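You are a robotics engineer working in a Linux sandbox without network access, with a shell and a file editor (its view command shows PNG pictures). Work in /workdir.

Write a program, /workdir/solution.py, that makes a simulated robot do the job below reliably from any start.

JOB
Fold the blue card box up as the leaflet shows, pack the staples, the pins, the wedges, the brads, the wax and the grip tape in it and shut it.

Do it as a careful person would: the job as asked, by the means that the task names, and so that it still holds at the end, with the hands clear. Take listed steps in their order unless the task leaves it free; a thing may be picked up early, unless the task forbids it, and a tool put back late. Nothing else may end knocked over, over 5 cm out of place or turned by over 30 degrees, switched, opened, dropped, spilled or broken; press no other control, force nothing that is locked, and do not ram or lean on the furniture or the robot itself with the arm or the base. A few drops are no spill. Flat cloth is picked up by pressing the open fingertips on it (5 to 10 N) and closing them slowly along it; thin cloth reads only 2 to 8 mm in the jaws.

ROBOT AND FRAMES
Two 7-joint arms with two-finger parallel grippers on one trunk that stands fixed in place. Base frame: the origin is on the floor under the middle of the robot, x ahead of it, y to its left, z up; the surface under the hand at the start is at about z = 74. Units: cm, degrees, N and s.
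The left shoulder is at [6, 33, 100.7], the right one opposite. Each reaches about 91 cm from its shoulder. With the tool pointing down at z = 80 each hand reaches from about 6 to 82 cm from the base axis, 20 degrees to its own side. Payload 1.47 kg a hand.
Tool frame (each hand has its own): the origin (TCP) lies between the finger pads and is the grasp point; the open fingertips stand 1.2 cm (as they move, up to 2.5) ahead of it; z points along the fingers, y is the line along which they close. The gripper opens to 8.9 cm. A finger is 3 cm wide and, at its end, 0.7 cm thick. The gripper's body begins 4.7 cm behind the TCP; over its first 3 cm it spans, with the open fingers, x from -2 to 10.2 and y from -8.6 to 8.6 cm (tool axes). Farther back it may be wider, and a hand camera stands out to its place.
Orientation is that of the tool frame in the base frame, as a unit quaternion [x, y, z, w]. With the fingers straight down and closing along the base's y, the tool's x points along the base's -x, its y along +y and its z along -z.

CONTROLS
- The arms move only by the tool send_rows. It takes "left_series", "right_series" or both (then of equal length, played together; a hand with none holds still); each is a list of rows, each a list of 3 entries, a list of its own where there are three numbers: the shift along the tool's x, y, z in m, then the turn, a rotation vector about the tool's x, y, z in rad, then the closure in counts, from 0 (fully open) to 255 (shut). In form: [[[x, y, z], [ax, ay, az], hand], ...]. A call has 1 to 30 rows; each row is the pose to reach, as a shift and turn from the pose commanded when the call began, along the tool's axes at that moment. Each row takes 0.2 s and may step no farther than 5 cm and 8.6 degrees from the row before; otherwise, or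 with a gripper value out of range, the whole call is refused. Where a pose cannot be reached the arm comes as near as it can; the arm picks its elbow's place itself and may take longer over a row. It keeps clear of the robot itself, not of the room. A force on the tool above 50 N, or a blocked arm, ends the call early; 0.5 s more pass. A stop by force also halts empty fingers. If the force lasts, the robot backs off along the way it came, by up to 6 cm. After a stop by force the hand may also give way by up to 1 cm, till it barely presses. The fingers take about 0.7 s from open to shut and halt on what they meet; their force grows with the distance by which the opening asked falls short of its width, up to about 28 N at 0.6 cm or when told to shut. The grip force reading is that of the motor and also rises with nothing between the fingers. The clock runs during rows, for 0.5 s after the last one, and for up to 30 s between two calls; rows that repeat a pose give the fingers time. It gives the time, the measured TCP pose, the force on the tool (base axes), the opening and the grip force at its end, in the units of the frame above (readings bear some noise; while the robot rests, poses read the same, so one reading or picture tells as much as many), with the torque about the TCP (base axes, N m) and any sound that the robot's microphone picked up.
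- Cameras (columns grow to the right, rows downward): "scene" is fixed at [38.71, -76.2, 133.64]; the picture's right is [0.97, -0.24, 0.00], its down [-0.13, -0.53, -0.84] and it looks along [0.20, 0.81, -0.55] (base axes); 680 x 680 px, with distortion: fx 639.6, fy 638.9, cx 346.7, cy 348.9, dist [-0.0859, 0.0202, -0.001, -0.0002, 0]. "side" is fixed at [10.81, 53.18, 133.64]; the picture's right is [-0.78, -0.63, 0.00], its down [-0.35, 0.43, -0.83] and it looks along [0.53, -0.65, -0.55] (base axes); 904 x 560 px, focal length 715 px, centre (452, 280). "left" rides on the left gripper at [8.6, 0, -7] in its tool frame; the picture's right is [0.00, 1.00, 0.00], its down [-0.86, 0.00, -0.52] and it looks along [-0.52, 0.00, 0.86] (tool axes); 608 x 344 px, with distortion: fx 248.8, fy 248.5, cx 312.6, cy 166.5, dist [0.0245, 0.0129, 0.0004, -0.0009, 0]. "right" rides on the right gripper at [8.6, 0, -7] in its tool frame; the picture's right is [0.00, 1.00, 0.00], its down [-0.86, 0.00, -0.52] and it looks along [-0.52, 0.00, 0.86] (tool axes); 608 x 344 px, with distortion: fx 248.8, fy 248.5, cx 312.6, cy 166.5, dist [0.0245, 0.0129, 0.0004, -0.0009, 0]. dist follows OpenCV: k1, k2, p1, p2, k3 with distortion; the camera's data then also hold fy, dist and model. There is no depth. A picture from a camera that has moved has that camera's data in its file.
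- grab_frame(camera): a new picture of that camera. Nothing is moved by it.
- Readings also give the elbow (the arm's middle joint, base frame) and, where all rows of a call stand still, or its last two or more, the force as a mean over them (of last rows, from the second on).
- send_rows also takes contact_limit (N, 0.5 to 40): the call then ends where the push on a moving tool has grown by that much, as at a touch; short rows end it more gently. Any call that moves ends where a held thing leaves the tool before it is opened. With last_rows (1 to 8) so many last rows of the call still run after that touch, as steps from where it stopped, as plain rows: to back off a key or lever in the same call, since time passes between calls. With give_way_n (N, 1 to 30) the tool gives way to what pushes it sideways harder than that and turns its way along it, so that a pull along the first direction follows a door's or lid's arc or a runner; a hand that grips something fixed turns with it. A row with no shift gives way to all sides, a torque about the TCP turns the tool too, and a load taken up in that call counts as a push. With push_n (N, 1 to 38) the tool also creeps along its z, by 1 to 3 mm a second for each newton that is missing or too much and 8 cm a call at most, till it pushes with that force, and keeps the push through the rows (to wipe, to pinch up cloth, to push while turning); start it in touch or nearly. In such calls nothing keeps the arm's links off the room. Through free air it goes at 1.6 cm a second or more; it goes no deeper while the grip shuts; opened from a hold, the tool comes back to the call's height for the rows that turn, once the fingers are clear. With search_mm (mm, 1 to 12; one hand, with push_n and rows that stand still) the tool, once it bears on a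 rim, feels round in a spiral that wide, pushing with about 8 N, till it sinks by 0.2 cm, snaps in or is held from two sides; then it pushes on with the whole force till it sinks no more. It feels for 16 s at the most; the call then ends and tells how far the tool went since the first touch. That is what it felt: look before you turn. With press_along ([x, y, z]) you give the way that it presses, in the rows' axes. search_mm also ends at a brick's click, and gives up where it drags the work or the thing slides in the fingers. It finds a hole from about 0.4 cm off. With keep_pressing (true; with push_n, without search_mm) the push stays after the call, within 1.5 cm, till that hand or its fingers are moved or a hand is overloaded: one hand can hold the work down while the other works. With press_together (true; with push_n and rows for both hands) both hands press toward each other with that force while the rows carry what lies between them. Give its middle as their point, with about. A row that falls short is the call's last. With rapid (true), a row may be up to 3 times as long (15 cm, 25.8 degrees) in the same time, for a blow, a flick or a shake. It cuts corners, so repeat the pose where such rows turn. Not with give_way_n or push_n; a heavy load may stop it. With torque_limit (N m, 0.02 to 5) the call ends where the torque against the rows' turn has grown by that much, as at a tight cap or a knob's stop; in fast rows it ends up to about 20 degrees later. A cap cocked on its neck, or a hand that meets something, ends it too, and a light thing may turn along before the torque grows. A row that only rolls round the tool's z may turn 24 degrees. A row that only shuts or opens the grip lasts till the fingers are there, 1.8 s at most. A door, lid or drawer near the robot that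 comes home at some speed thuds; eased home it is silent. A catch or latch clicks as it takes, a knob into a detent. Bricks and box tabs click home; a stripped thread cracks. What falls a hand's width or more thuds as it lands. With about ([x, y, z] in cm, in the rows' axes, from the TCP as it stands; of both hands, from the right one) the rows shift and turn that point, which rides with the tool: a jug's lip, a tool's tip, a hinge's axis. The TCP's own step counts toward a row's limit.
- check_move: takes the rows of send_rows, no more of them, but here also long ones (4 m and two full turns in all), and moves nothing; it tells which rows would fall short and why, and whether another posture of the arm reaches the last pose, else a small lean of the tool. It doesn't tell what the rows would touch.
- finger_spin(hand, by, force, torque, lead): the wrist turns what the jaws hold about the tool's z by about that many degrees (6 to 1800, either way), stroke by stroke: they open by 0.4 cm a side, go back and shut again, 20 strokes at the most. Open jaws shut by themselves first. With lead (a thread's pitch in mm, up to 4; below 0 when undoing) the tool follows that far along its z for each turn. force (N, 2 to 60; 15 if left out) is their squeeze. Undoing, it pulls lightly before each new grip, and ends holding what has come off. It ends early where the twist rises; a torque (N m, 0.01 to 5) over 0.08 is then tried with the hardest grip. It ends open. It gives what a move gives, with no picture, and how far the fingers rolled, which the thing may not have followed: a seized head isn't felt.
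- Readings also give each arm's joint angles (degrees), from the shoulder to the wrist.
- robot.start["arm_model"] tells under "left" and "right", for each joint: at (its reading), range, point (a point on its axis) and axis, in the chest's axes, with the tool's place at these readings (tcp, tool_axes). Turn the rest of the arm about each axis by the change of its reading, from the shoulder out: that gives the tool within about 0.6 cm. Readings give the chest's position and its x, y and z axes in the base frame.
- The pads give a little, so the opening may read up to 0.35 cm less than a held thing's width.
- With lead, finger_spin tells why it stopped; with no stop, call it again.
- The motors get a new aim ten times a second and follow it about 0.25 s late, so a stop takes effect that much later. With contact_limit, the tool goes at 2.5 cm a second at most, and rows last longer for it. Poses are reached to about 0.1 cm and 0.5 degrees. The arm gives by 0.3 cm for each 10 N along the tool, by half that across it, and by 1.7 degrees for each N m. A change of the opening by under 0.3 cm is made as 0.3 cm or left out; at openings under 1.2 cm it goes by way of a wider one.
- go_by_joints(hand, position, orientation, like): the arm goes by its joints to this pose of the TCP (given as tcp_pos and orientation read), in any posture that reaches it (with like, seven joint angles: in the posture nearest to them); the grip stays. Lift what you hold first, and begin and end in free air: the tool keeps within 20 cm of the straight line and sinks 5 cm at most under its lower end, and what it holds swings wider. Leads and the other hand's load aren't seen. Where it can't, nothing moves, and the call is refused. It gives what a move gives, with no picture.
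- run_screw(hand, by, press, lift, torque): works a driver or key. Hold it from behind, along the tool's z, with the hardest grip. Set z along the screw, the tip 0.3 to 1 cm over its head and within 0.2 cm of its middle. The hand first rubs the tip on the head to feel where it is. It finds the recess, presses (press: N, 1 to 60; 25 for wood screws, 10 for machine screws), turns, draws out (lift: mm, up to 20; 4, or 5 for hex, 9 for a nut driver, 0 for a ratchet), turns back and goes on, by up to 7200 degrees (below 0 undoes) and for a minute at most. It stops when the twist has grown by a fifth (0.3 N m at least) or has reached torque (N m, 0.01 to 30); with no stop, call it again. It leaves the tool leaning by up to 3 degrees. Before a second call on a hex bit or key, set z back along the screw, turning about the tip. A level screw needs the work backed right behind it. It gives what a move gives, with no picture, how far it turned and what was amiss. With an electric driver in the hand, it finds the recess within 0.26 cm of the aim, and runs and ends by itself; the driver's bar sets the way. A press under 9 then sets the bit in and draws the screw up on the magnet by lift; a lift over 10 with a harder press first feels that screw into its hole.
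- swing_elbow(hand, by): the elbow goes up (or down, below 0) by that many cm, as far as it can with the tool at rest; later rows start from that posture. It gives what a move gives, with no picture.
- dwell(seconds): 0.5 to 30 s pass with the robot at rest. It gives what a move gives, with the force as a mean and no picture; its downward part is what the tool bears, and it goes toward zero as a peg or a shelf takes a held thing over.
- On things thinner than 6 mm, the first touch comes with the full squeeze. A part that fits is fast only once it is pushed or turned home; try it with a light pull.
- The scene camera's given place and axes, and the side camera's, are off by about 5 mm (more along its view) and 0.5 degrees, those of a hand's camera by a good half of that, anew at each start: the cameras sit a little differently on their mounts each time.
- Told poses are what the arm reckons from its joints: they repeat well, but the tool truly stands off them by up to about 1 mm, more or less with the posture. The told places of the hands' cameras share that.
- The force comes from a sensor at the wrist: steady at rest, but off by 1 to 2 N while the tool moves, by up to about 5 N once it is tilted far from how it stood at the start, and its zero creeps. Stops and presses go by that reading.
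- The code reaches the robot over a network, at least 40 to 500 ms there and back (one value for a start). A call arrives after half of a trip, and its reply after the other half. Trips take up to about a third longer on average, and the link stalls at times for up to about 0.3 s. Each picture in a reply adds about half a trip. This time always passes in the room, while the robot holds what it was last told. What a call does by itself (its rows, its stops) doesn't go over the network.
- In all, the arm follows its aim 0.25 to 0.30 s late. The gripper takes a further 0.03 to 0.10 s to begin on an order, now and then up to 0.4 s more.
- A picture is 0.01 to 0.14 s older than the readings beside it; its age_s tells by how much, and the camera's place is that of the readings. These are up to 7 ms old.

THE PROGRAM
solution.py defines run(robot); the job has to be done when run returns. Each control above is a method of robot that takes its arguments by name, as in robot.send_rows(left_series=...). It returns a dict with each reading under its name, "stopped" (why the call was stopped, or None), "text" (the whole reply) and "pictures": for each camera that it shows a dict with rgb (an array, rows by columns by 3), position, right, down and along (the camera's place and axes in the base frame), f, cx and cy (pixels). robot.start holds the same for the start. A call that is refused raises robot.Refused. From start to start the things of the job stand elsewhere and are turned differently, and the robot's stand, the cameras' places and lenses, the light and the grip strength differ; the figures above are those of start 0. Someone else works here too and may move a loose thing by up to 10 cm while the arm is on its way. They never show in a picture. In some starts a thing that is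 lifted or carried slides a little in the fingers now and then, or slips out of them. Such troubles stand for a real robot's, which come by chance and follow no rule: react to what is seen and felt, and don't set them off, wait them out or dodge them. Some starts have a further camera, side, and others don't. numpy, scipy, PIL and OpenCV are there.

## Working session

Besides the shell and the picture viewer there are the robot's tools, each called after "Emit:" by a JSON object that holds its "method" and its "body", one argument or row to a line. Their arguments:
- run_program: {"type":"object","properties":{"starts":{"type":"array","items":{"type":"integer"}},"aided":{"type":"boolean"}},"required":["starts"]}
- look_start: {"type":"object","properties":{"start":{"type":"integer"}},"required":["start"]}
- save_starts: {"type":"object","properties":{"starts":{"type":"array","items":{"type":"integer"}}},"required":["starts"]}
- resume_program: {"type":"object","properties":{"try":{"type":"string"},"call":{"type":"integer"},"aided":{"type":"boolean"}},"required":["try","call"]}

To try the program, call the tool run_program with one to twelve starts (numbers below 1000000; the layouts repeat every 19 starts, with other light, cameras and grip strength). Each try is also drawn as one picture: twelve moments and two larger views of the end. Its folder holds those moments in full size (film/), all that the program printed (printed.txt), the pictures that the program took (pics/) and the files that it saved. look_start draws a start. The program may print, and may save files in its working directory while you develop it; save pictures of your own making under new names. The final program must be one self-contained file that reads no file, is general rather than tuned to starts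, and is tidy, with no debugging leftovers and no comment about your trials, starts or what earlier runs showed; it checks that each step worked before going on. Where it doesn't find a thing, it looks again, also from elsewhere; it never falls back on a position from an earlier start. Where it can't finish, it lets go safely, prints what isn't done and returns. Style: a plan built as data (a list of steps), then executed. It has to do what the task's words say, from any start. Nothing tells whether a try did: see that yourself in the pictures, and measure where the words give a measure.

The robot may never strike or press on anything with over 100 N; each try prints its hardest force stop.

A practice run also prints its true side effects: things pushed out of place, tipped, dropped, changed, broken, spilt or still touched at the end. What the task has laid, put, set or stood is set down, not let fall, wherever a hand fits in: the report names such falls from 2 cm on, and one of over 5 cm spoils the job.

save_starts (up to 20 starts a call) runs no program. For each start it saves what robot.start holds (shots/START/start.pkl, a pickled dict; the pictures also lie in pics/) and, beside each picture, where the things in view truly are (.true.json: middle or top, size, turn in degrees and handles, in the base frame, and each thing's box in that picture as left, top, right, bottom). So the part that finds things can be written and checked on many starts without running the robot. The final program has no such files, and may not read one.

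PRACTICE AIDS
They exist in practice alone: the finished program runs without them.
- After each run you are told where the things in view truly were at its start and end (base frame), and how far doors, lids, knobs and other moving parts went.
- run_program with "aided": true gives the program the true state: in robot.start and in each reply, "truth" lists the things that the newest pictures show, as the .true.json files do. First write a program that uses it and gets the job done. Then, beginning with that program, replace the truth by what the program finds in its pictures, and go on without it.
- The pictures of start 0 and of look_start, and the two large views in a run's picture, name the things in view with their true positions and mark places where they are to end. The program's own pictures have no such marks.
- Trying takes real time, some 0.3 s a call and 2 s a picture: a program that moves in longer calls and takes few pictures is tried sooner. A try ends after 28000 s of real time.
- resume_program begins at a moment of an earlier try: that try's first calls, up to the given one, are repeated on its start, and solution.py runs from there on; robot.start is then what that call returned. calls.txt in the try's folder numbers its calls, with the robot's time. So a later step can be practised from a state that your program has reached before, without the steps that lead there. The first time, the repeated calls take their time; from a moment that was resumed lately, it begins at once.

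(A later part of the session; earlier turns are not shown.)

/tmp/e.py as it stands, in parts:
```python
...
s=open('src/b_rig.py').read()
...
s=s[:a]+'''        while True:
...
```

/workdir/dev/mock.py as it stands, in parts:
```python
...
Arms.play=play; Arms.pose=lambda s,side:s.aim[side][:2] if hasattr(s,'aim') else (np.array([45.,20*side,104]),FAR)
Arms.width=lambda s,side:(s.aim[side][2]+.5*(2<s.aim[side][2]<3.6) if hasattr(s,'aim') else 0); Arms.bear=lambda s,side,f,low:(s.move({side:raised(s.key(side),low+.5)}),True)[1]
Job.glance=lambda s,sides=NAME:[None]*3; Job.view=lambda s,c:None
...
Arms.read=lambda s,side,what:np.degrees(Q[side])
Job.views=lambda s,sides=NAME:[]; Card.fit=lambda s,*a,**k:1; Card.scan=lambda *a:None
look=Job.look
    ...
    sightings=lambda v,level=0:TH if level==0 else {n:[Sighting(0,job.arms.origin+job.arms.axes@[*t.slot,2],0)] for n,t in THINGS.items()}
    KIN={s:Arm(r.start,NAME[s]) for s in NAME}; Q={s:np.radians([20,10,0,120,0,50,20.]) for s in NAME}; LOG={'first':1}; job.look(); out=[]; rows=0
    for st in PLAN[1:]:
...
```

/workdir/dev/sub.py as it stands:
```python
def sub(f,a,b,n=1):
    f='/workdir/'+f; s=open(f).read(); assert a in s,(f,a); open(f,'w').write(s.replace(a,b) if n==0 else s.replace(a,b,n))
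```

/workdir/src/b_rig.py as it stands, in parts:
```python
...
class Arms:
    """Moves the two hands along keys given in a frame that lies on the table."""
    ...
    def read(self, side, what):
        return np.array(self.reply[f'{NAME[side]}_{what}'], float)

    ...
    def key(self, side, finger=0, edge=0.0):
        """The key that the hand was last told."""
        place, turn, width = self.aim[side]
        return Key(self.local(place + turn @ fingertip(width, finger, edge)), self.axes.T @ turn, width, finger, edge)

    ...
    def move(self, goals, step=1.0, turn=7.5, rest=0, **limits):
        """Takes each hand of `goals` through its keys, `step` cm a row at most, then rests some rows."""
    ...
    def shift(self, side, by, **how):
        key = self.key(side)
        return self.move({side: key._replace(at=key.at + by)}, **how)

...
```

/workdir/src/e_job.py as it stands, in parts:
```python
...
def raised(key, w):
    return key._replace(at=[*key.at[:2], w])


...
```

```bash
cd /workdir && cat src/g_pack.py
```

```text
# ---------------------------------------------------------------------------- packing and shutting

# Balls that fill the hand: their middles in the tool's frame and their radii.
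HAND_BALLS = np.array([(0, 3.6, 0, 1.7), (0, -3.6, 0, 1.7), (0, 5.6, -3.7, 2), (0, -5.6, -3.7, 2),
                       (0, 0, -8, 5.3), (8.5, 0, -8, 2.8), (-4, 0, -10, 2.8)])
SEARCH = ((-2, 17, 22), (12, 20, 27), (-12, 14, 24), (4, 27, 26))


def plan_grasp(job, name, place):
    """The hand and key that take a thing with most room to the box and to what stands behind it."""
    arms, at = job.arms, job.arms.local(place.at)
    card = np.vstack([RIMS[panel] @ turn.T + shift for panel, (turn, shift) in panel_frames(job.card.state).items()])
    yaw = place.yaw - job.card.state['yaw']
    others = [arms.local(found[0].at) for other, found in job.things.items() if found and other != name and other not in job.packed]

    def cost(choice):
        side, key = choice
        origin, turn, _ = arms.tool(key)
        balls = origin + HAND_BALLS[:, :3] @ turn.T
        room = min((np.linalg.norm(balls[:, None] - card, axis=2) - HAND_BALLS[:, 3:]).min(),
                   *(np.linalg.norm(arms.local(balls[:2]) - other, axis=1).min() - 3.5 for other in others), 1.5)
        roll = abs(arms.wrist_roll(side, key))
        return (-4 * room + 0.5 * max(0, balls[5, 0] - 66) + 0.005 * roll + 2 * max(0, roll - 158)
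                + 20 * max(0, 1.5 - arms.spare_reach(side, key)) + 10 * max(0, -side * at[1]))

    turns = [(angle, 0) for angle in range(0, 360, 15)] if THINGS[name].patch != 'white' else [
        (yaw + half + off, 0.5 * abs(off)) for half in (0, 180) for off in (0, -8, 8, -16, 16)]
    choices = [((side, Key([*at[:2], 0.9], rot(Z, angle) @ FAR, THINGS[name].width + 2.4)), extra) for side in NAME for angle, extra in turns]
    return min(choices, key=lambda pair: cost(pair[0]) + pair[1])[0]


def lane(key, side, start, end):
    """The keys by which a hand gets from over a thing to beside the tray, clear of the lid, at these heights."""
    u, v, _ = key.at
    if abs(u) < 7 and abs(v) < 8.7:
        return [raised(key, max(start, 7.2)), raised(key, max(end, 7.2))]
    if u < -12:
        return [raised(key, start), key._replace(at=[max(u, -16), np.clip(v, -17, 17), end])]
    side = math.copysign(1, v) if abs(v) > 8 else side
    inward = np.max(HAND_BALLS[:, 3] - side * HAND_BALLS[:, :3] @ key.turn[1])
    out = side * max(abs(v), 10.5 + inward if u > 4 else 0)
    return [key._replace(at=at) for at in ([u, v, start], [u, out, start], [min(u, 2), out, start], [min(u, 2), 17 * side, end])]


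def hover_over(job, name, place):
    """Follows a sighting up from close by.  Returns the hand and its grasp, or None if nothing is there."""
    arms = job.arms
    s, key = plan_grasp(job, name, place)
    arms.travel({-s: watching(-s, 21)})
    way = lane(key, s, 10, 16)[::-1]
    arms.unwind(s, way[0])
    arms.travel({s: way})
    for w in (9, 4, 4, 4):
        if arms.move({s: raised(key, w)}, step=2, rest=3, contact_limit=8):
            raise Failed(f'something is in the way to the {name}')
        view = job.view(NAME[s])
        near = [found for found in sightings(view)[name] if found.doubt < 1.1 and np.linalg.norm(found.at - place.at) < 12]
        if not near:
            break
        place = min(near, key=lambda found: found.doubt)
        job.things[name] = [place]
        (hand, new), old = plan_grasp(job, name, place), key
        if hand != s or np.linalg.norm(np.subtract(new.at, old.at)) > 3:
            break
        key = new if THINGS[name].patch == 'white' and np.trace(new.turn.T @ old.turn) > 2.5 else old._replace(at=new.at)
        if w == 4 and np.linalg.norm(np.subtract(new.at, old.at)) < 0.7:
            return s, key
    arms.travel({s: lane(arms.key(s), s, 10, 16)})
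    return None


def find(job, name):
    """Hovers over a thing, looking for it from several places if it is not where it was seen."""
    for post in (None, *SEARCH):
        if post:
            u, v, w = post
            job.arms.travel({side: watching(side, 18) for side in NAME})
            job.arms.travel({side: Key([u, v * side, w], lean(FAR, du=-31)) for side in NAME}, rest=2)
            job.note_things([job.view(camera) for camera in NAME.values()])
        for _ in range(2):
            grasp = job.things[name] and hover_over(job, name, job.things[name].pop(0))
            if grasp:
                return grasp
    raise Failed(f'the {name} cannot be found')


def pack(job, name):
    """Takes a thing by its sides and sets it down in its slot on the box's floor."""
    arms, thing = job.arms, THINGS[name]
    s, key = find(job, name)
    arms.move({s: raised(key, 3)}, rest=1)
    if arms.move({s: key}, step=0.5, rest=1, contact_limit=5):
        raise Failed(f'the fingers do not get round the {name}')
    key = key._replace(width=thing.width - 0.5)
    if abs(arms.grip(s, key.width) - thing.width) > 0.3:
        arms.grip(s, thing.width + 2)
        raise Failed(f'the {name} is not in the fingers')

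    def check_hold():
        if arms.width(s) < thing.width - 0.35:
            job.way_back, job.things[name] = None, []
            raise Failed(f'the {name} has slipped out')

    way = lane(key, s, 4.2, 4.2)
    way.append(raised(way[-1], 7.2))
    over = Key([*thing.slot, 7.2], FAR, key.width)
    job.way_back = s, [way[0], key]
    arms.move({s: way}, step=2.5)
    job.way_back = s, [*reversed(way), key]
    check_hold()
    arms.move({s: [way[-1]._replace(turn=FAR), over]}, step=2.5, rest=3)
    check_hold()
    view = job.glance()[0 if s == LEFT else 1]
    offsets = [arms.local(found.at) - over.at for found in sightings(view, 6.3)[name]]
    off = min((offset[0] for offset in offsets if abs(offset[1]) < 1), key=abs, default=0)
    down = over._replace(at=[thing.slot[0] - np.clip(off, -1.2, 1.2), thing.slot[1], 3.6])
    arms.move({s: [raised(down, 7.2), down]}, step=1.5, rest=2, contact_limit=5)
    arms.move({s: raised(down, 0.6)}, step=0.3, rest=1, contact_limit=3)
    check_hold()
    if arms.tip(s)[2] > 2.3:
        raise Failed(f'the {name} does not get down to the floor')
    job.way_back = None
    arms.grip(s, thing.width + 0.5)
    arms.move({s: raised(arms.key(s), 4.5)}, step=1.5)
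    arms.move({s: raised(arms.key(s), 9)._replace(width=7)}, step=2, rest=3)
    lying = [found for found in sightings(job.view(NAME[s]), 0.3)[name] if np.linalg.norm(arms.local(found.at)[:2] - thing.slot) < 1.5]
    arms.travel({s: raised(arms.key(s), 14)})
    if not lying:
        job.things[name] = []
        raise Failed(f'the {name} is not seen in its place')
    job.packed.append(name)


def on_lid(angle, up, behind):
    """A point behind the lid while that leans forward by `angle` from the upright back wall."""
    c, s = cos_sin(angle)
    return 6.9 - up * s + behind * c, 4.95 + up * c + behind * s


def shut_lid(job):
    """One hand brings the lid over; the other backs the front wall, then guides the tuck in behind it."""
    arms, state = job.arms, job.card.state
    rest = min(state['back wall'], 80)

    def lifter(s, angle, back=0.0, v=4):
        share = (90 - angle) / (90 - rest)
        at = behind_lid(angle, 12.75, v * s, 0) + [0.15 + back + 0.3 * share, 0, -1.2]
        return Key(at, lean(FAR, du=-10 * share, dv=35 * s), 0, 0, -1.5)

    s = max(NAME, key=lambda side: arms.spare_reach(side, lifter(side, rest, 2)))

    def pusher(angle, up, force=2, slant=0):
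        share = max(0, 1 - angle / 35)
        u, w = on_lid(angle, up, 0.15 - force / 20)
        return Key([u, 4 * s * share, w], lean(FAR, du=slant, dv=35 * s * share), 0, 0, -1.5)

    def fence(u, w, slant=8):
        return Key([u, 0, w], lean(NEAR, du=-slant), 5, 0, -1.5)

    arms.unwind(s, lifter(s, rest)._replace(at=[8, 15 * s, 17]))
    arms.unwind(-s, fence(-11, 14, 30))
    arms.travel({s: lifter(s, rest, 2, 15), -s: fence(-9.5, 4, 30)}, rest=2)
    job.glance()
    arms.move({s: lifter(s, rest, 2)}, step=1.5)
    arms.move({-s: fence(-7.1, 4, 30)}, step=0.5)
    arms.move({s: [lifter(s, angle) for angle in np.linspace(rest, 90, 11)]}, rest=1)
    arms.move({s: [pusher(angle, 11.4 - angle / 35) for angle in range(0, 36, 5)]}, rest=1)
    arms.move({s: [pusher(42, 8, 2.5), pusher(48, 5.5, 4, 10), pusher(55, 5, 4, 10), pusher(60, 5, 4, 10)]}, step=0.5, rest=1)
    arms.move({-s: [fence(-10, 4, 30), fence(-10, 7.5)]})
    arms.move({-s: [fence(-7.5, 7.3), fence(-6.5, 6.5), fence(-5.6, 6.1)]}, step=0.3, rest=1)
    arms.move({s: [pusher(angle, 5, 7, 10) for angle in (62, 64, 66, 68)],
               -s: [fence(-5.6, w) for w in (5.95, 5.8, 5.65, 5.5)]}, rest=2)
    arms.move({s: [pusher(angle, 5, 8, 10) for angle in (71, 74, 77)]}, step=0.2, rest=3)
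    arms.move({-s: [fence(-7, 5.7), fence(-11, 6.5)]}, step=0.5)
    arms.move({s: [pusher(angle, 5, 6, 90 - angle) for angle in (80, 84, 88, 90)]}, step=0.2, rest=2)
    arms.travel({-s: [fence(-12, 12), Key([-10, -14 * s, 17], OUT[-s])]})
    arms.move({s: [Key([3, 0, 7], FAR), Key([-4, 0, 7], FAR), Key([-4, 0, 5.9], FAR)]}, rest=3)
    arms.move({s: Key([-4, 0, 5.0], FAR)}, step=0.3)
    job.robot.dwell(seconds=10)
    job.lift_off(s)


# ---------------------------------------------------------------------------- the plan

# `folds` gives for creases the angle at which the step should leave them, and the least and most that will do.
Step = namedtuple('Step', 'title action details folds', defaults=((), {}))

PLAN = [
    Step('find the blank', find_blank),
    *(Step(f'fold the {NAME[s]} side up', fold_side, (s,), {f'{NAME[s]} side': (84, 70, 100)}) for s in NAME),
    *(Step(f'fold the {NAME[s]} front ear in', fold_ear, (s, -1), {f'{NAME[s]} front ear': (88, 65, 121)}) for s in NAME),
    Step('fold the front wall up', fold_front_wall, (), {'front wall': (42, 28, 70), 'wall top': (10, -20, 90), 'inner wall': (15, -20, 121)}),
    Step('fold the inner wall in', fold_inner_wall, (), {'front wall': (90, 78, 102), 'wall top': (90, 0, 180), 'inner wall': (90, 0, 180)}),
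    *(Step(f'fold the {NAME[s]} back ear in', fold_ear, (s, 1), {f'{NAME[s]} back ear': (90, 65, 121)}) for s in NAME),
    Step('fold the back wall up', fold_back_wall, (), {'back wall': (82, 70, 100), 'lid': (8, -10, 25)}),
    Step('fold the wings in', fold_wings),
    Step('fold the tuck in', fold_tuck, (), {'back wall': (46, 25, 75), 'lid': (0, -15, 25), 'tuck': (54, 36, 100)}),
    *(Step(f'pack the {name}', pack, (name,)) for name in THINGS),
    Step('shut the lid', shut_lid, (), {'back wall': (88, 83, 96), 'lid': (90, 84, 99), 'tuck': (90, 70, 121)}),
]


def perform(job, step):
    """Does a step and checks it by looking."""
    step.action(job, *step.details)
    job.check(step.folds)
    if step.action is fold_inner_wall:
        job.card.locked = LOCKED_FRONT
        job.card.state.update(dict.fromkeys(LOCKED_FRONT, 90))


def run(robot):
    job = Job(robot)
    for number, step in enumerate(PLAN):
        for _ in range(4):
            try:
                perform(job, step)
                break
            except (Failed, robot.Refused) as trouble:
                print(f'Trouble in "{step.title}": {trouble}')
            job.let_go()
            try:
                if number:
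                    job.look({crease: job.card.state[crease] for crease in step.folds})
            except (Failed, robot.Refused) as trouble:
                print(f'Trouble in looking again: {trouble}')
        else:
            print('Not done:', '; '.join(step.title for step in PLAN[number:]))
            return
    print('The box is folded, packed and shut.')
```

```bash
cd /workdir && python3 - <<'E'
exec(open('/workdir/dev/sub.py').read())
sub('dev/mock.py','job.look(); out','job.look({}); out')
sub('dev/mock.py',"Arms.bear=lambda s,side,f,low:(s.move({side:raised(s.key(side),low+.5)}),True)[1]","Arms.press=lambda s,side,f,reach,way=-Z:(s.shift(side,way*reach*.55),True)[1]; import itertools; CNT=itertools.count(); Arms.force=lambda s,side:np.array([5.*next(CNT),0,0])")
E
timeout 500 dev/m
```

```text
0 687 fold the left side up: the left side is at 0 degrees | fold the right side up: the right side is at 0 degrees | fold the left front ear in: the left front ear is at 0 degrees | fold the right front ear in: the right front ear is at 0 degrees | fold the front wall up: the front wall is at 0 degrees | fold the inner wall in: the front wall is at 0 degrees | fold the left back ear in: the left back ear is at 0 degrees | fold the right back ear in: the right back ear is at 0 degrees | fold the back wall up: the back wall is at 0 degrees | fold the wings in: the right wing is at 0 degrees | fold the tuck in: the back wall is at 0 degrees | shut the lid: the back wall is at 0 degrees
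1 709 fold the left side up: the left side is at 0 degrees | fold the right side up: the right side is at 0 degrees | fold the left front ear in: the left front ear is at 0 degrees | fold the right front ear in: the right front ear is at 0 degrees | fold the front wall up: the front wall is at 0 degrees | fold the inner wall in: the front wall is at 0 degrees | fold the left back ear in: the left back ear is at 0 degrees | fold the right back ear in: the right back ear is at 0 degrees | fold the back wall up: the back wall is at 0 degrees | fold the wings in: the right wing is at 0 degrees | fold the tuck in: the back wall is at 0 degrees | wedges:reach=2 | shut the lid: the back wall is at 0 degrees
2 692 fold the left side up: the left side is at 0 degrees | fold the right side up: the right side is at 0 degrees | fold the left front ear in: the left front ear is at 0 degrees | fold the right front ear in: the right front ear is at 0 degrees | fold the front wall up: the front wall is at 0 degrees | fold the inner wall in: the front wall is at 0 degrees | fold the left back ear in: the left back ear is at 0 degrees | fold the right back ear in: the right back ear is at 0 degrees | fold the back wall up: the back wall is at 0 degrees | fold the wings in: the left wing is at 0 degrees | fold the tuck in: the back wall is at 0 degrees | shut the lid: the back wall is at 0 degrees
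3 674 fold the left side up: the left side is at 0 degrees | fold the right side up: the right side is at 0 degrees | fold the left front ear in: the left front ear is at 0 degrees | fold the right front ear in: the right front ear is at 0 degrees | fold the front wall up: the front wall is at 0 degrees | fold the inner wall in: the front wall is at 0 degrees | fold the left back ear in: the left back ear is at 0 degrees | fold the right back ear in: the right back ear is at 0 degrees | fold the back wall up: the back wall is at 0 degrees | fold the wings in: the left wing is at 0 degrees | fold the tuck in: the back wall is at 0 degrees | shut the lid: the back wall is at 0 degrees
4 665 fold the left side up: the left side is at 0 degrees | fold the right side up: the right side is at 0 degrees | fold the left front ear in: the left front ear is at 0 degrees | fold the right front ear in: the right front ear is at 0 degrees | fold the front wall up: the front wall is at 0 degrees | fold the inner wall in: the front wall is at 0 degrees | fold the left back ear in: the left back ear is at 0 degrees | fold the right back ear in: the right back ear is at 0 degrees | fold the back wall up: the back wall is at 0 degrees | fold the wings in: the left wing is at 0 degrees | fold the tuck in: the back wall is at 0 degrees | shut the lid: the back wall is at 0 degrees
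5 709 fold the left side up: the left side is at 0 degrees | fold the right side up: the right side is at 0 degrees | fold the left front ear in: the left front ear is at 0 degrees | fold the right front ear in: the right front ear is at 0 degrees | fold the front wall up: the front wall is at 0 degrees | fold the inner wall in: the front wall is at 0 degrees | fold the left back ear in: the left back ear is at 0 degrees | fold the right back ear in: the right back ear is at 0 degrees | fold the back wall up: the back wall is at 0 degrees | fold the wings in: the left wing is at 0 degrees | fold the tuck in: the back wall is at 0 degrees | shut the lid: the back wall is at 0 degrees
6 684 fold the left side up: the left side is at 0 degrees | fold the right side up: the right side is at 0 degrees | fold the left front ear in: the left front ear is at 0 degrees | fold the right front ear in: the right front ear is at 0 degrees | fold the front wall up: the front wall is at 0 degrees | fold the inner wall in: the front wall is at 0 degrees | fold the left back ear in: the left back ear is at 0 degrees | fold the right back ear in: the right back ear is at 0 degrees | fold the back wall up: the back wall is at 0 degrees | fold the wings in: the left wing is at 0 degrees | fold the tuck in: the back wall is at 0 degrees | shut the lid: the back wall is at 0 degrees
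7 671 fold the left side up: the left side is at 0 degrees | fold the right side up: the right side is at 0 degrees | fold the left front ear in: the left front ear is at 0 degrees | fold the right front ear in: the right front ear is at 0 degrees | fold the front wall up: the front wall is at 0 degrees | fold the inner wall in: the front wall is at 0 degrees | fold the left back ear in: the left back ear is at 0 degrees | fold the right back ear in: the right back ear is at 0 degrees | fold the back wall up: the back wall is at 0 degrees | fold the wings in: the left wing is at 0 degrees | fold the tuck in: the back wall is at 0 degrees | shut the lid: the back wall is at 0 degrees
8 666 fold the left side up: the left side is at 0 degrees | fold the right side up: the right side is at 0 degrees | fold the left front ear in: the left front ear is at 0 degrees | fold the right front ear in: the right front ear is at 0 degrees | fold the front wall up: the front wall is at 0 degrees | fold the inner wall in: the front wall is at 0 degrees | fold the left back ear in: the left back ear is at 0 degrees | fold the right back ear in: the right back ear is at 0 degrees | fold the back wall up: the back wall is at 0 degrees | fold the wings in: the right wing is at 0 degrees | fold the tuck in: the back wall is at 0 degrees | shut the lid: the back wall is at 0 degrees
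9 696 fold the left side up: the left side is at 0 degrees | fold the right side up: the right side is at 0 degrees | fold the left front ear in: the left front ear is at 0 degrees | fold the right front ear in: the right front ear is at 0 degrees | fold the front wall up: the front wall is at 0 degrees | fold the inner wall in: the front wall is at 0 degrees | fold the left back ear in: the left back ear is at 0 degrees | fold the right back ear in: the right back ear is at 0 degrees | fold the back wall up: the back wall is at 0 degrees | fold the wings in: the right wing is at 0 degrees | fold the tuck in: the back wall is at 0 degrees | shut the lid: the back wall is at 0 degrees
10 664 fold the left side up: the left side is at 0 degrees | fold the right side up: the right side is at 0 degrees | fold the left front ear in: the left front ear is at 0 degrees | fold the right front ear in: the right front ear is at 0 degrees | fold the front wall up: the front wall is at 0 degrees | fold the inner wall in: the front wall is at 0 degrees | fold the left back ear in: the left back ear is at 0 degrees | fold the right back ear in: the right back ear is at 0 degrees | fold the back wall up: the back wall is at 0 degrees | fold the wings in: the right wing is at 0 degrees | fold the tuck in: the back wall is at 0 degrees | shut the lid: the back wall is at 0 degrees
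11 676 fold the left side up: the left side is at 0 degrees | fold the right side up: the right side is at 0 degrees | fold the left front ear in: the left front ear is at 0 degrees | fold the right front ear in: the right front ear is at 0 degrees | fold the front wall up: the front wall is at 0 degrees | fold the inner wall in: the front wall is at 0 degrees | fold the left back ear in: the left back ear is at 0 degrees | fold the right back ear in: the right back ear is at 0 degrees | fold the back wall up: the back wall is at 0 degrees | fold the wings in: the right wing is at 0 degrees | fold the tuck in: the back wall is at 0 degrees | shut the lid: the back wall is at 0 degrees
12 666 fold the left side up: the left side is at 0 degrees | fold the right side up: the right side is at 0 degrees | fold the left front ear in: the left front ear is at 0 degrees | fold the right front ear in: the right front ear is at 0 degrees | fold the front wall up: the front wall is at 0 degrees | fold the inner wall in: the front wall is at 0 degrees | fold the left back ear in: the left back ear is at 0 degrees | fold the right back ear in: the right back ear is at 0 degrees | fold the back wall up: the back wall is at 0 degrees | fold the wings in: the left wing is at 0 degrees | fold the tuck in: the back wall is at 0 degrees | wedges:reach=1 | shut the lid: the back wall is at 0 degrees
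13 668 fold the left side up: the left side is at 0 degrees | fold the right side up: the right side is at 0 degrees | fold the left front ear in: the left front ear is at 0 degrees | fold the right front ear in: the right front ear is at 0 degrees | fold the front wall up: the front wall is at 0 degrees | fold the inner wall in: the front wall is at 0 degrees | fold the left back ear in: the left back ear is at 0 degrees | fold the right back ear in: the right back ear is at 0 degrees | fold the back wall up: the back wall is at 0 degrees | fold the wings in: the right wing is at 0 degrees | fold the tuck in: the back wall is at 0 degrees | shut the lid: the right arm does not reach far enough
14 647 fold the left side up: the left side is at 0 degrees | fold the right side up: the right side is at 0 degrees | fold the left front ear in: the left front ear is at 0 degrees | fold the right front ear in: the right front ear is at 0 degrees | fold the front wall up: the front wall is at 0 degrees | fold the inner wall in: the front wall is at 0 degrees | fold the left back ear in: the left back ear is at 0 degrees | fold the right back ear in: the right back ear is at 0 degrees | fold the back wall up: the back wall is at 0 degrees | fold the wings in: the right wing is at 0 degrees | fold the tuck in: the back wall is at 0 degrees | shut the lid: the back wall is at 0 degrees
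15 687 fold the left side up: the left side is at 0 degrees | fold the right side up: the right side is at 0 degrees | fold the left front ear in: the left front ear is at 0 degrees | fold the right front ear in: the right front ear is at 0 degrees | fold the front wall up: the front wall is at 0 degrees | fold the inner wall in: the front wall is at 0 degrees | fold the left back ear in: the left back ear is at 0 degrees | fold the right back ear in: the right back ear is at 0 degrees | fold the back wall up: the back wall is at 0 degrees | fold the wings in: the left wing is at 0 degrees | fold the tuck in: the back wall is at 0 degrees | shut the lid: the back wall is at 0 degrees
16 649 fold the left side up: the left side is at 0 degrees | fold the right side up: the right side is at 0 degrees | fold the left front ear in: the left front ear is at 0 degrees | fold the right front ear in: the right front ear is at 0 degrees | fold the front wall up: the front wall is at 0 degrees | fold the inner wall in: the front wall is at 0 degrees | fold the left back ear in: the left back ear is at 0 degrees | fold the right back ear in: the right back ear is at 0 degrees | fold the back wall up: the back wall is at 0 degrees | fold the wings in: the left wing is at 0 degrees | fold the tuck in: the back wall is at 0 degrees | shut the lid: the back wall is at 0 degrees
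17 678 fold the left side up: the left side is at 0 degrees | fold the right side up: the right side is at 0 degrees | fold the left front ear in: the left front ear is at 0 degrees | fold the right front ear in: the right front ear is at 0 degrees | fold the front wall up: the front wall is at 0 degrees | fold the inner wall in: the front wall is at 0 degrees | fold the left back ear in: the left back ear is at 0 degrees | fold the right back ear in: the right back ear is at 0 degrees | fold the back wall up: the back wall is at 0 degrees | fold the wings in: the left wing is at 0 degrees | fold the tuck in: the back wall is at 0 degrees | shut the lid: the back wall is at 0 degrees
18 681 fold the left side up: the left side is at 0 degrees | fold the right side up: the right side is at 0 degrees | fold the left front ear in: the left front ear is at 0 degrees | fold the right front ear in: the right front ear is at 0 degrees | fold the front wall up: the front wall is at 0 degrees | fold the inner wall in: the front wall is at 0 degrees | fold the left back ear in: the left back ear is at 0 degrees | fold the right back ear in: the right back ear is at 0 degrees | fold the back wall up: the back wall is at 0 degrees | fold the wings in: the right wing is at 0 degrees | fold the tuck in: the back wall is at 0 degrees | grip tape:j4=181 | shut the lid: the back wall is at 0 degrees
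```

```bash
cd /workdir && python3 - <<'E'
exec(open('/workdir/dev/sub.py').read())
sub('dev/mock.py','Card.scan=lambda *a:None','Card.scan=lambda s,v,l:s.state.update(l)')
E
timeout 550 dev/m | cut -c1-330; dev/b "verbose=0"
```

```text
0 2346 
1 2400 wedges:reach=2
2 2384 
3 2333 left back ear in:reach=1 | wings in:reach=1 | tuck in:reach=2
4 2355 
5 2401 
6 2358 tuck in:ik=3,j1=175,dev=7,sink=20
7 2360 
8 2351 
9 2389 
10 2353 
11 2375 wings in:j4=181,j2=82 | tuck in:j1=175,dev=8,sink=24
12 2357 wedges:reach=1
13 2329 right front ear in:reach=2
14 2354 wings in:reach=2 | lid:dev=9
15 2343 
16 2340 
fold the left side up (array([1.2, 1.2, 5.7]), array([0. , 4. , 3.9]), array([ 0. ,  1. , -0.3]))
fold the right side up (array([-0.4, -1.8,  7.4]), array([-0. , -1. , -0.3]), array([-0. , -4.1,  4. ]))
17 2336 left side up:gap=0 | right side up:gap=0 | inner wall in:gap=1
18 2390 left front ear in:j4=176 | tuck in:dev=6,sink=19 | grip tape:j4=181
```

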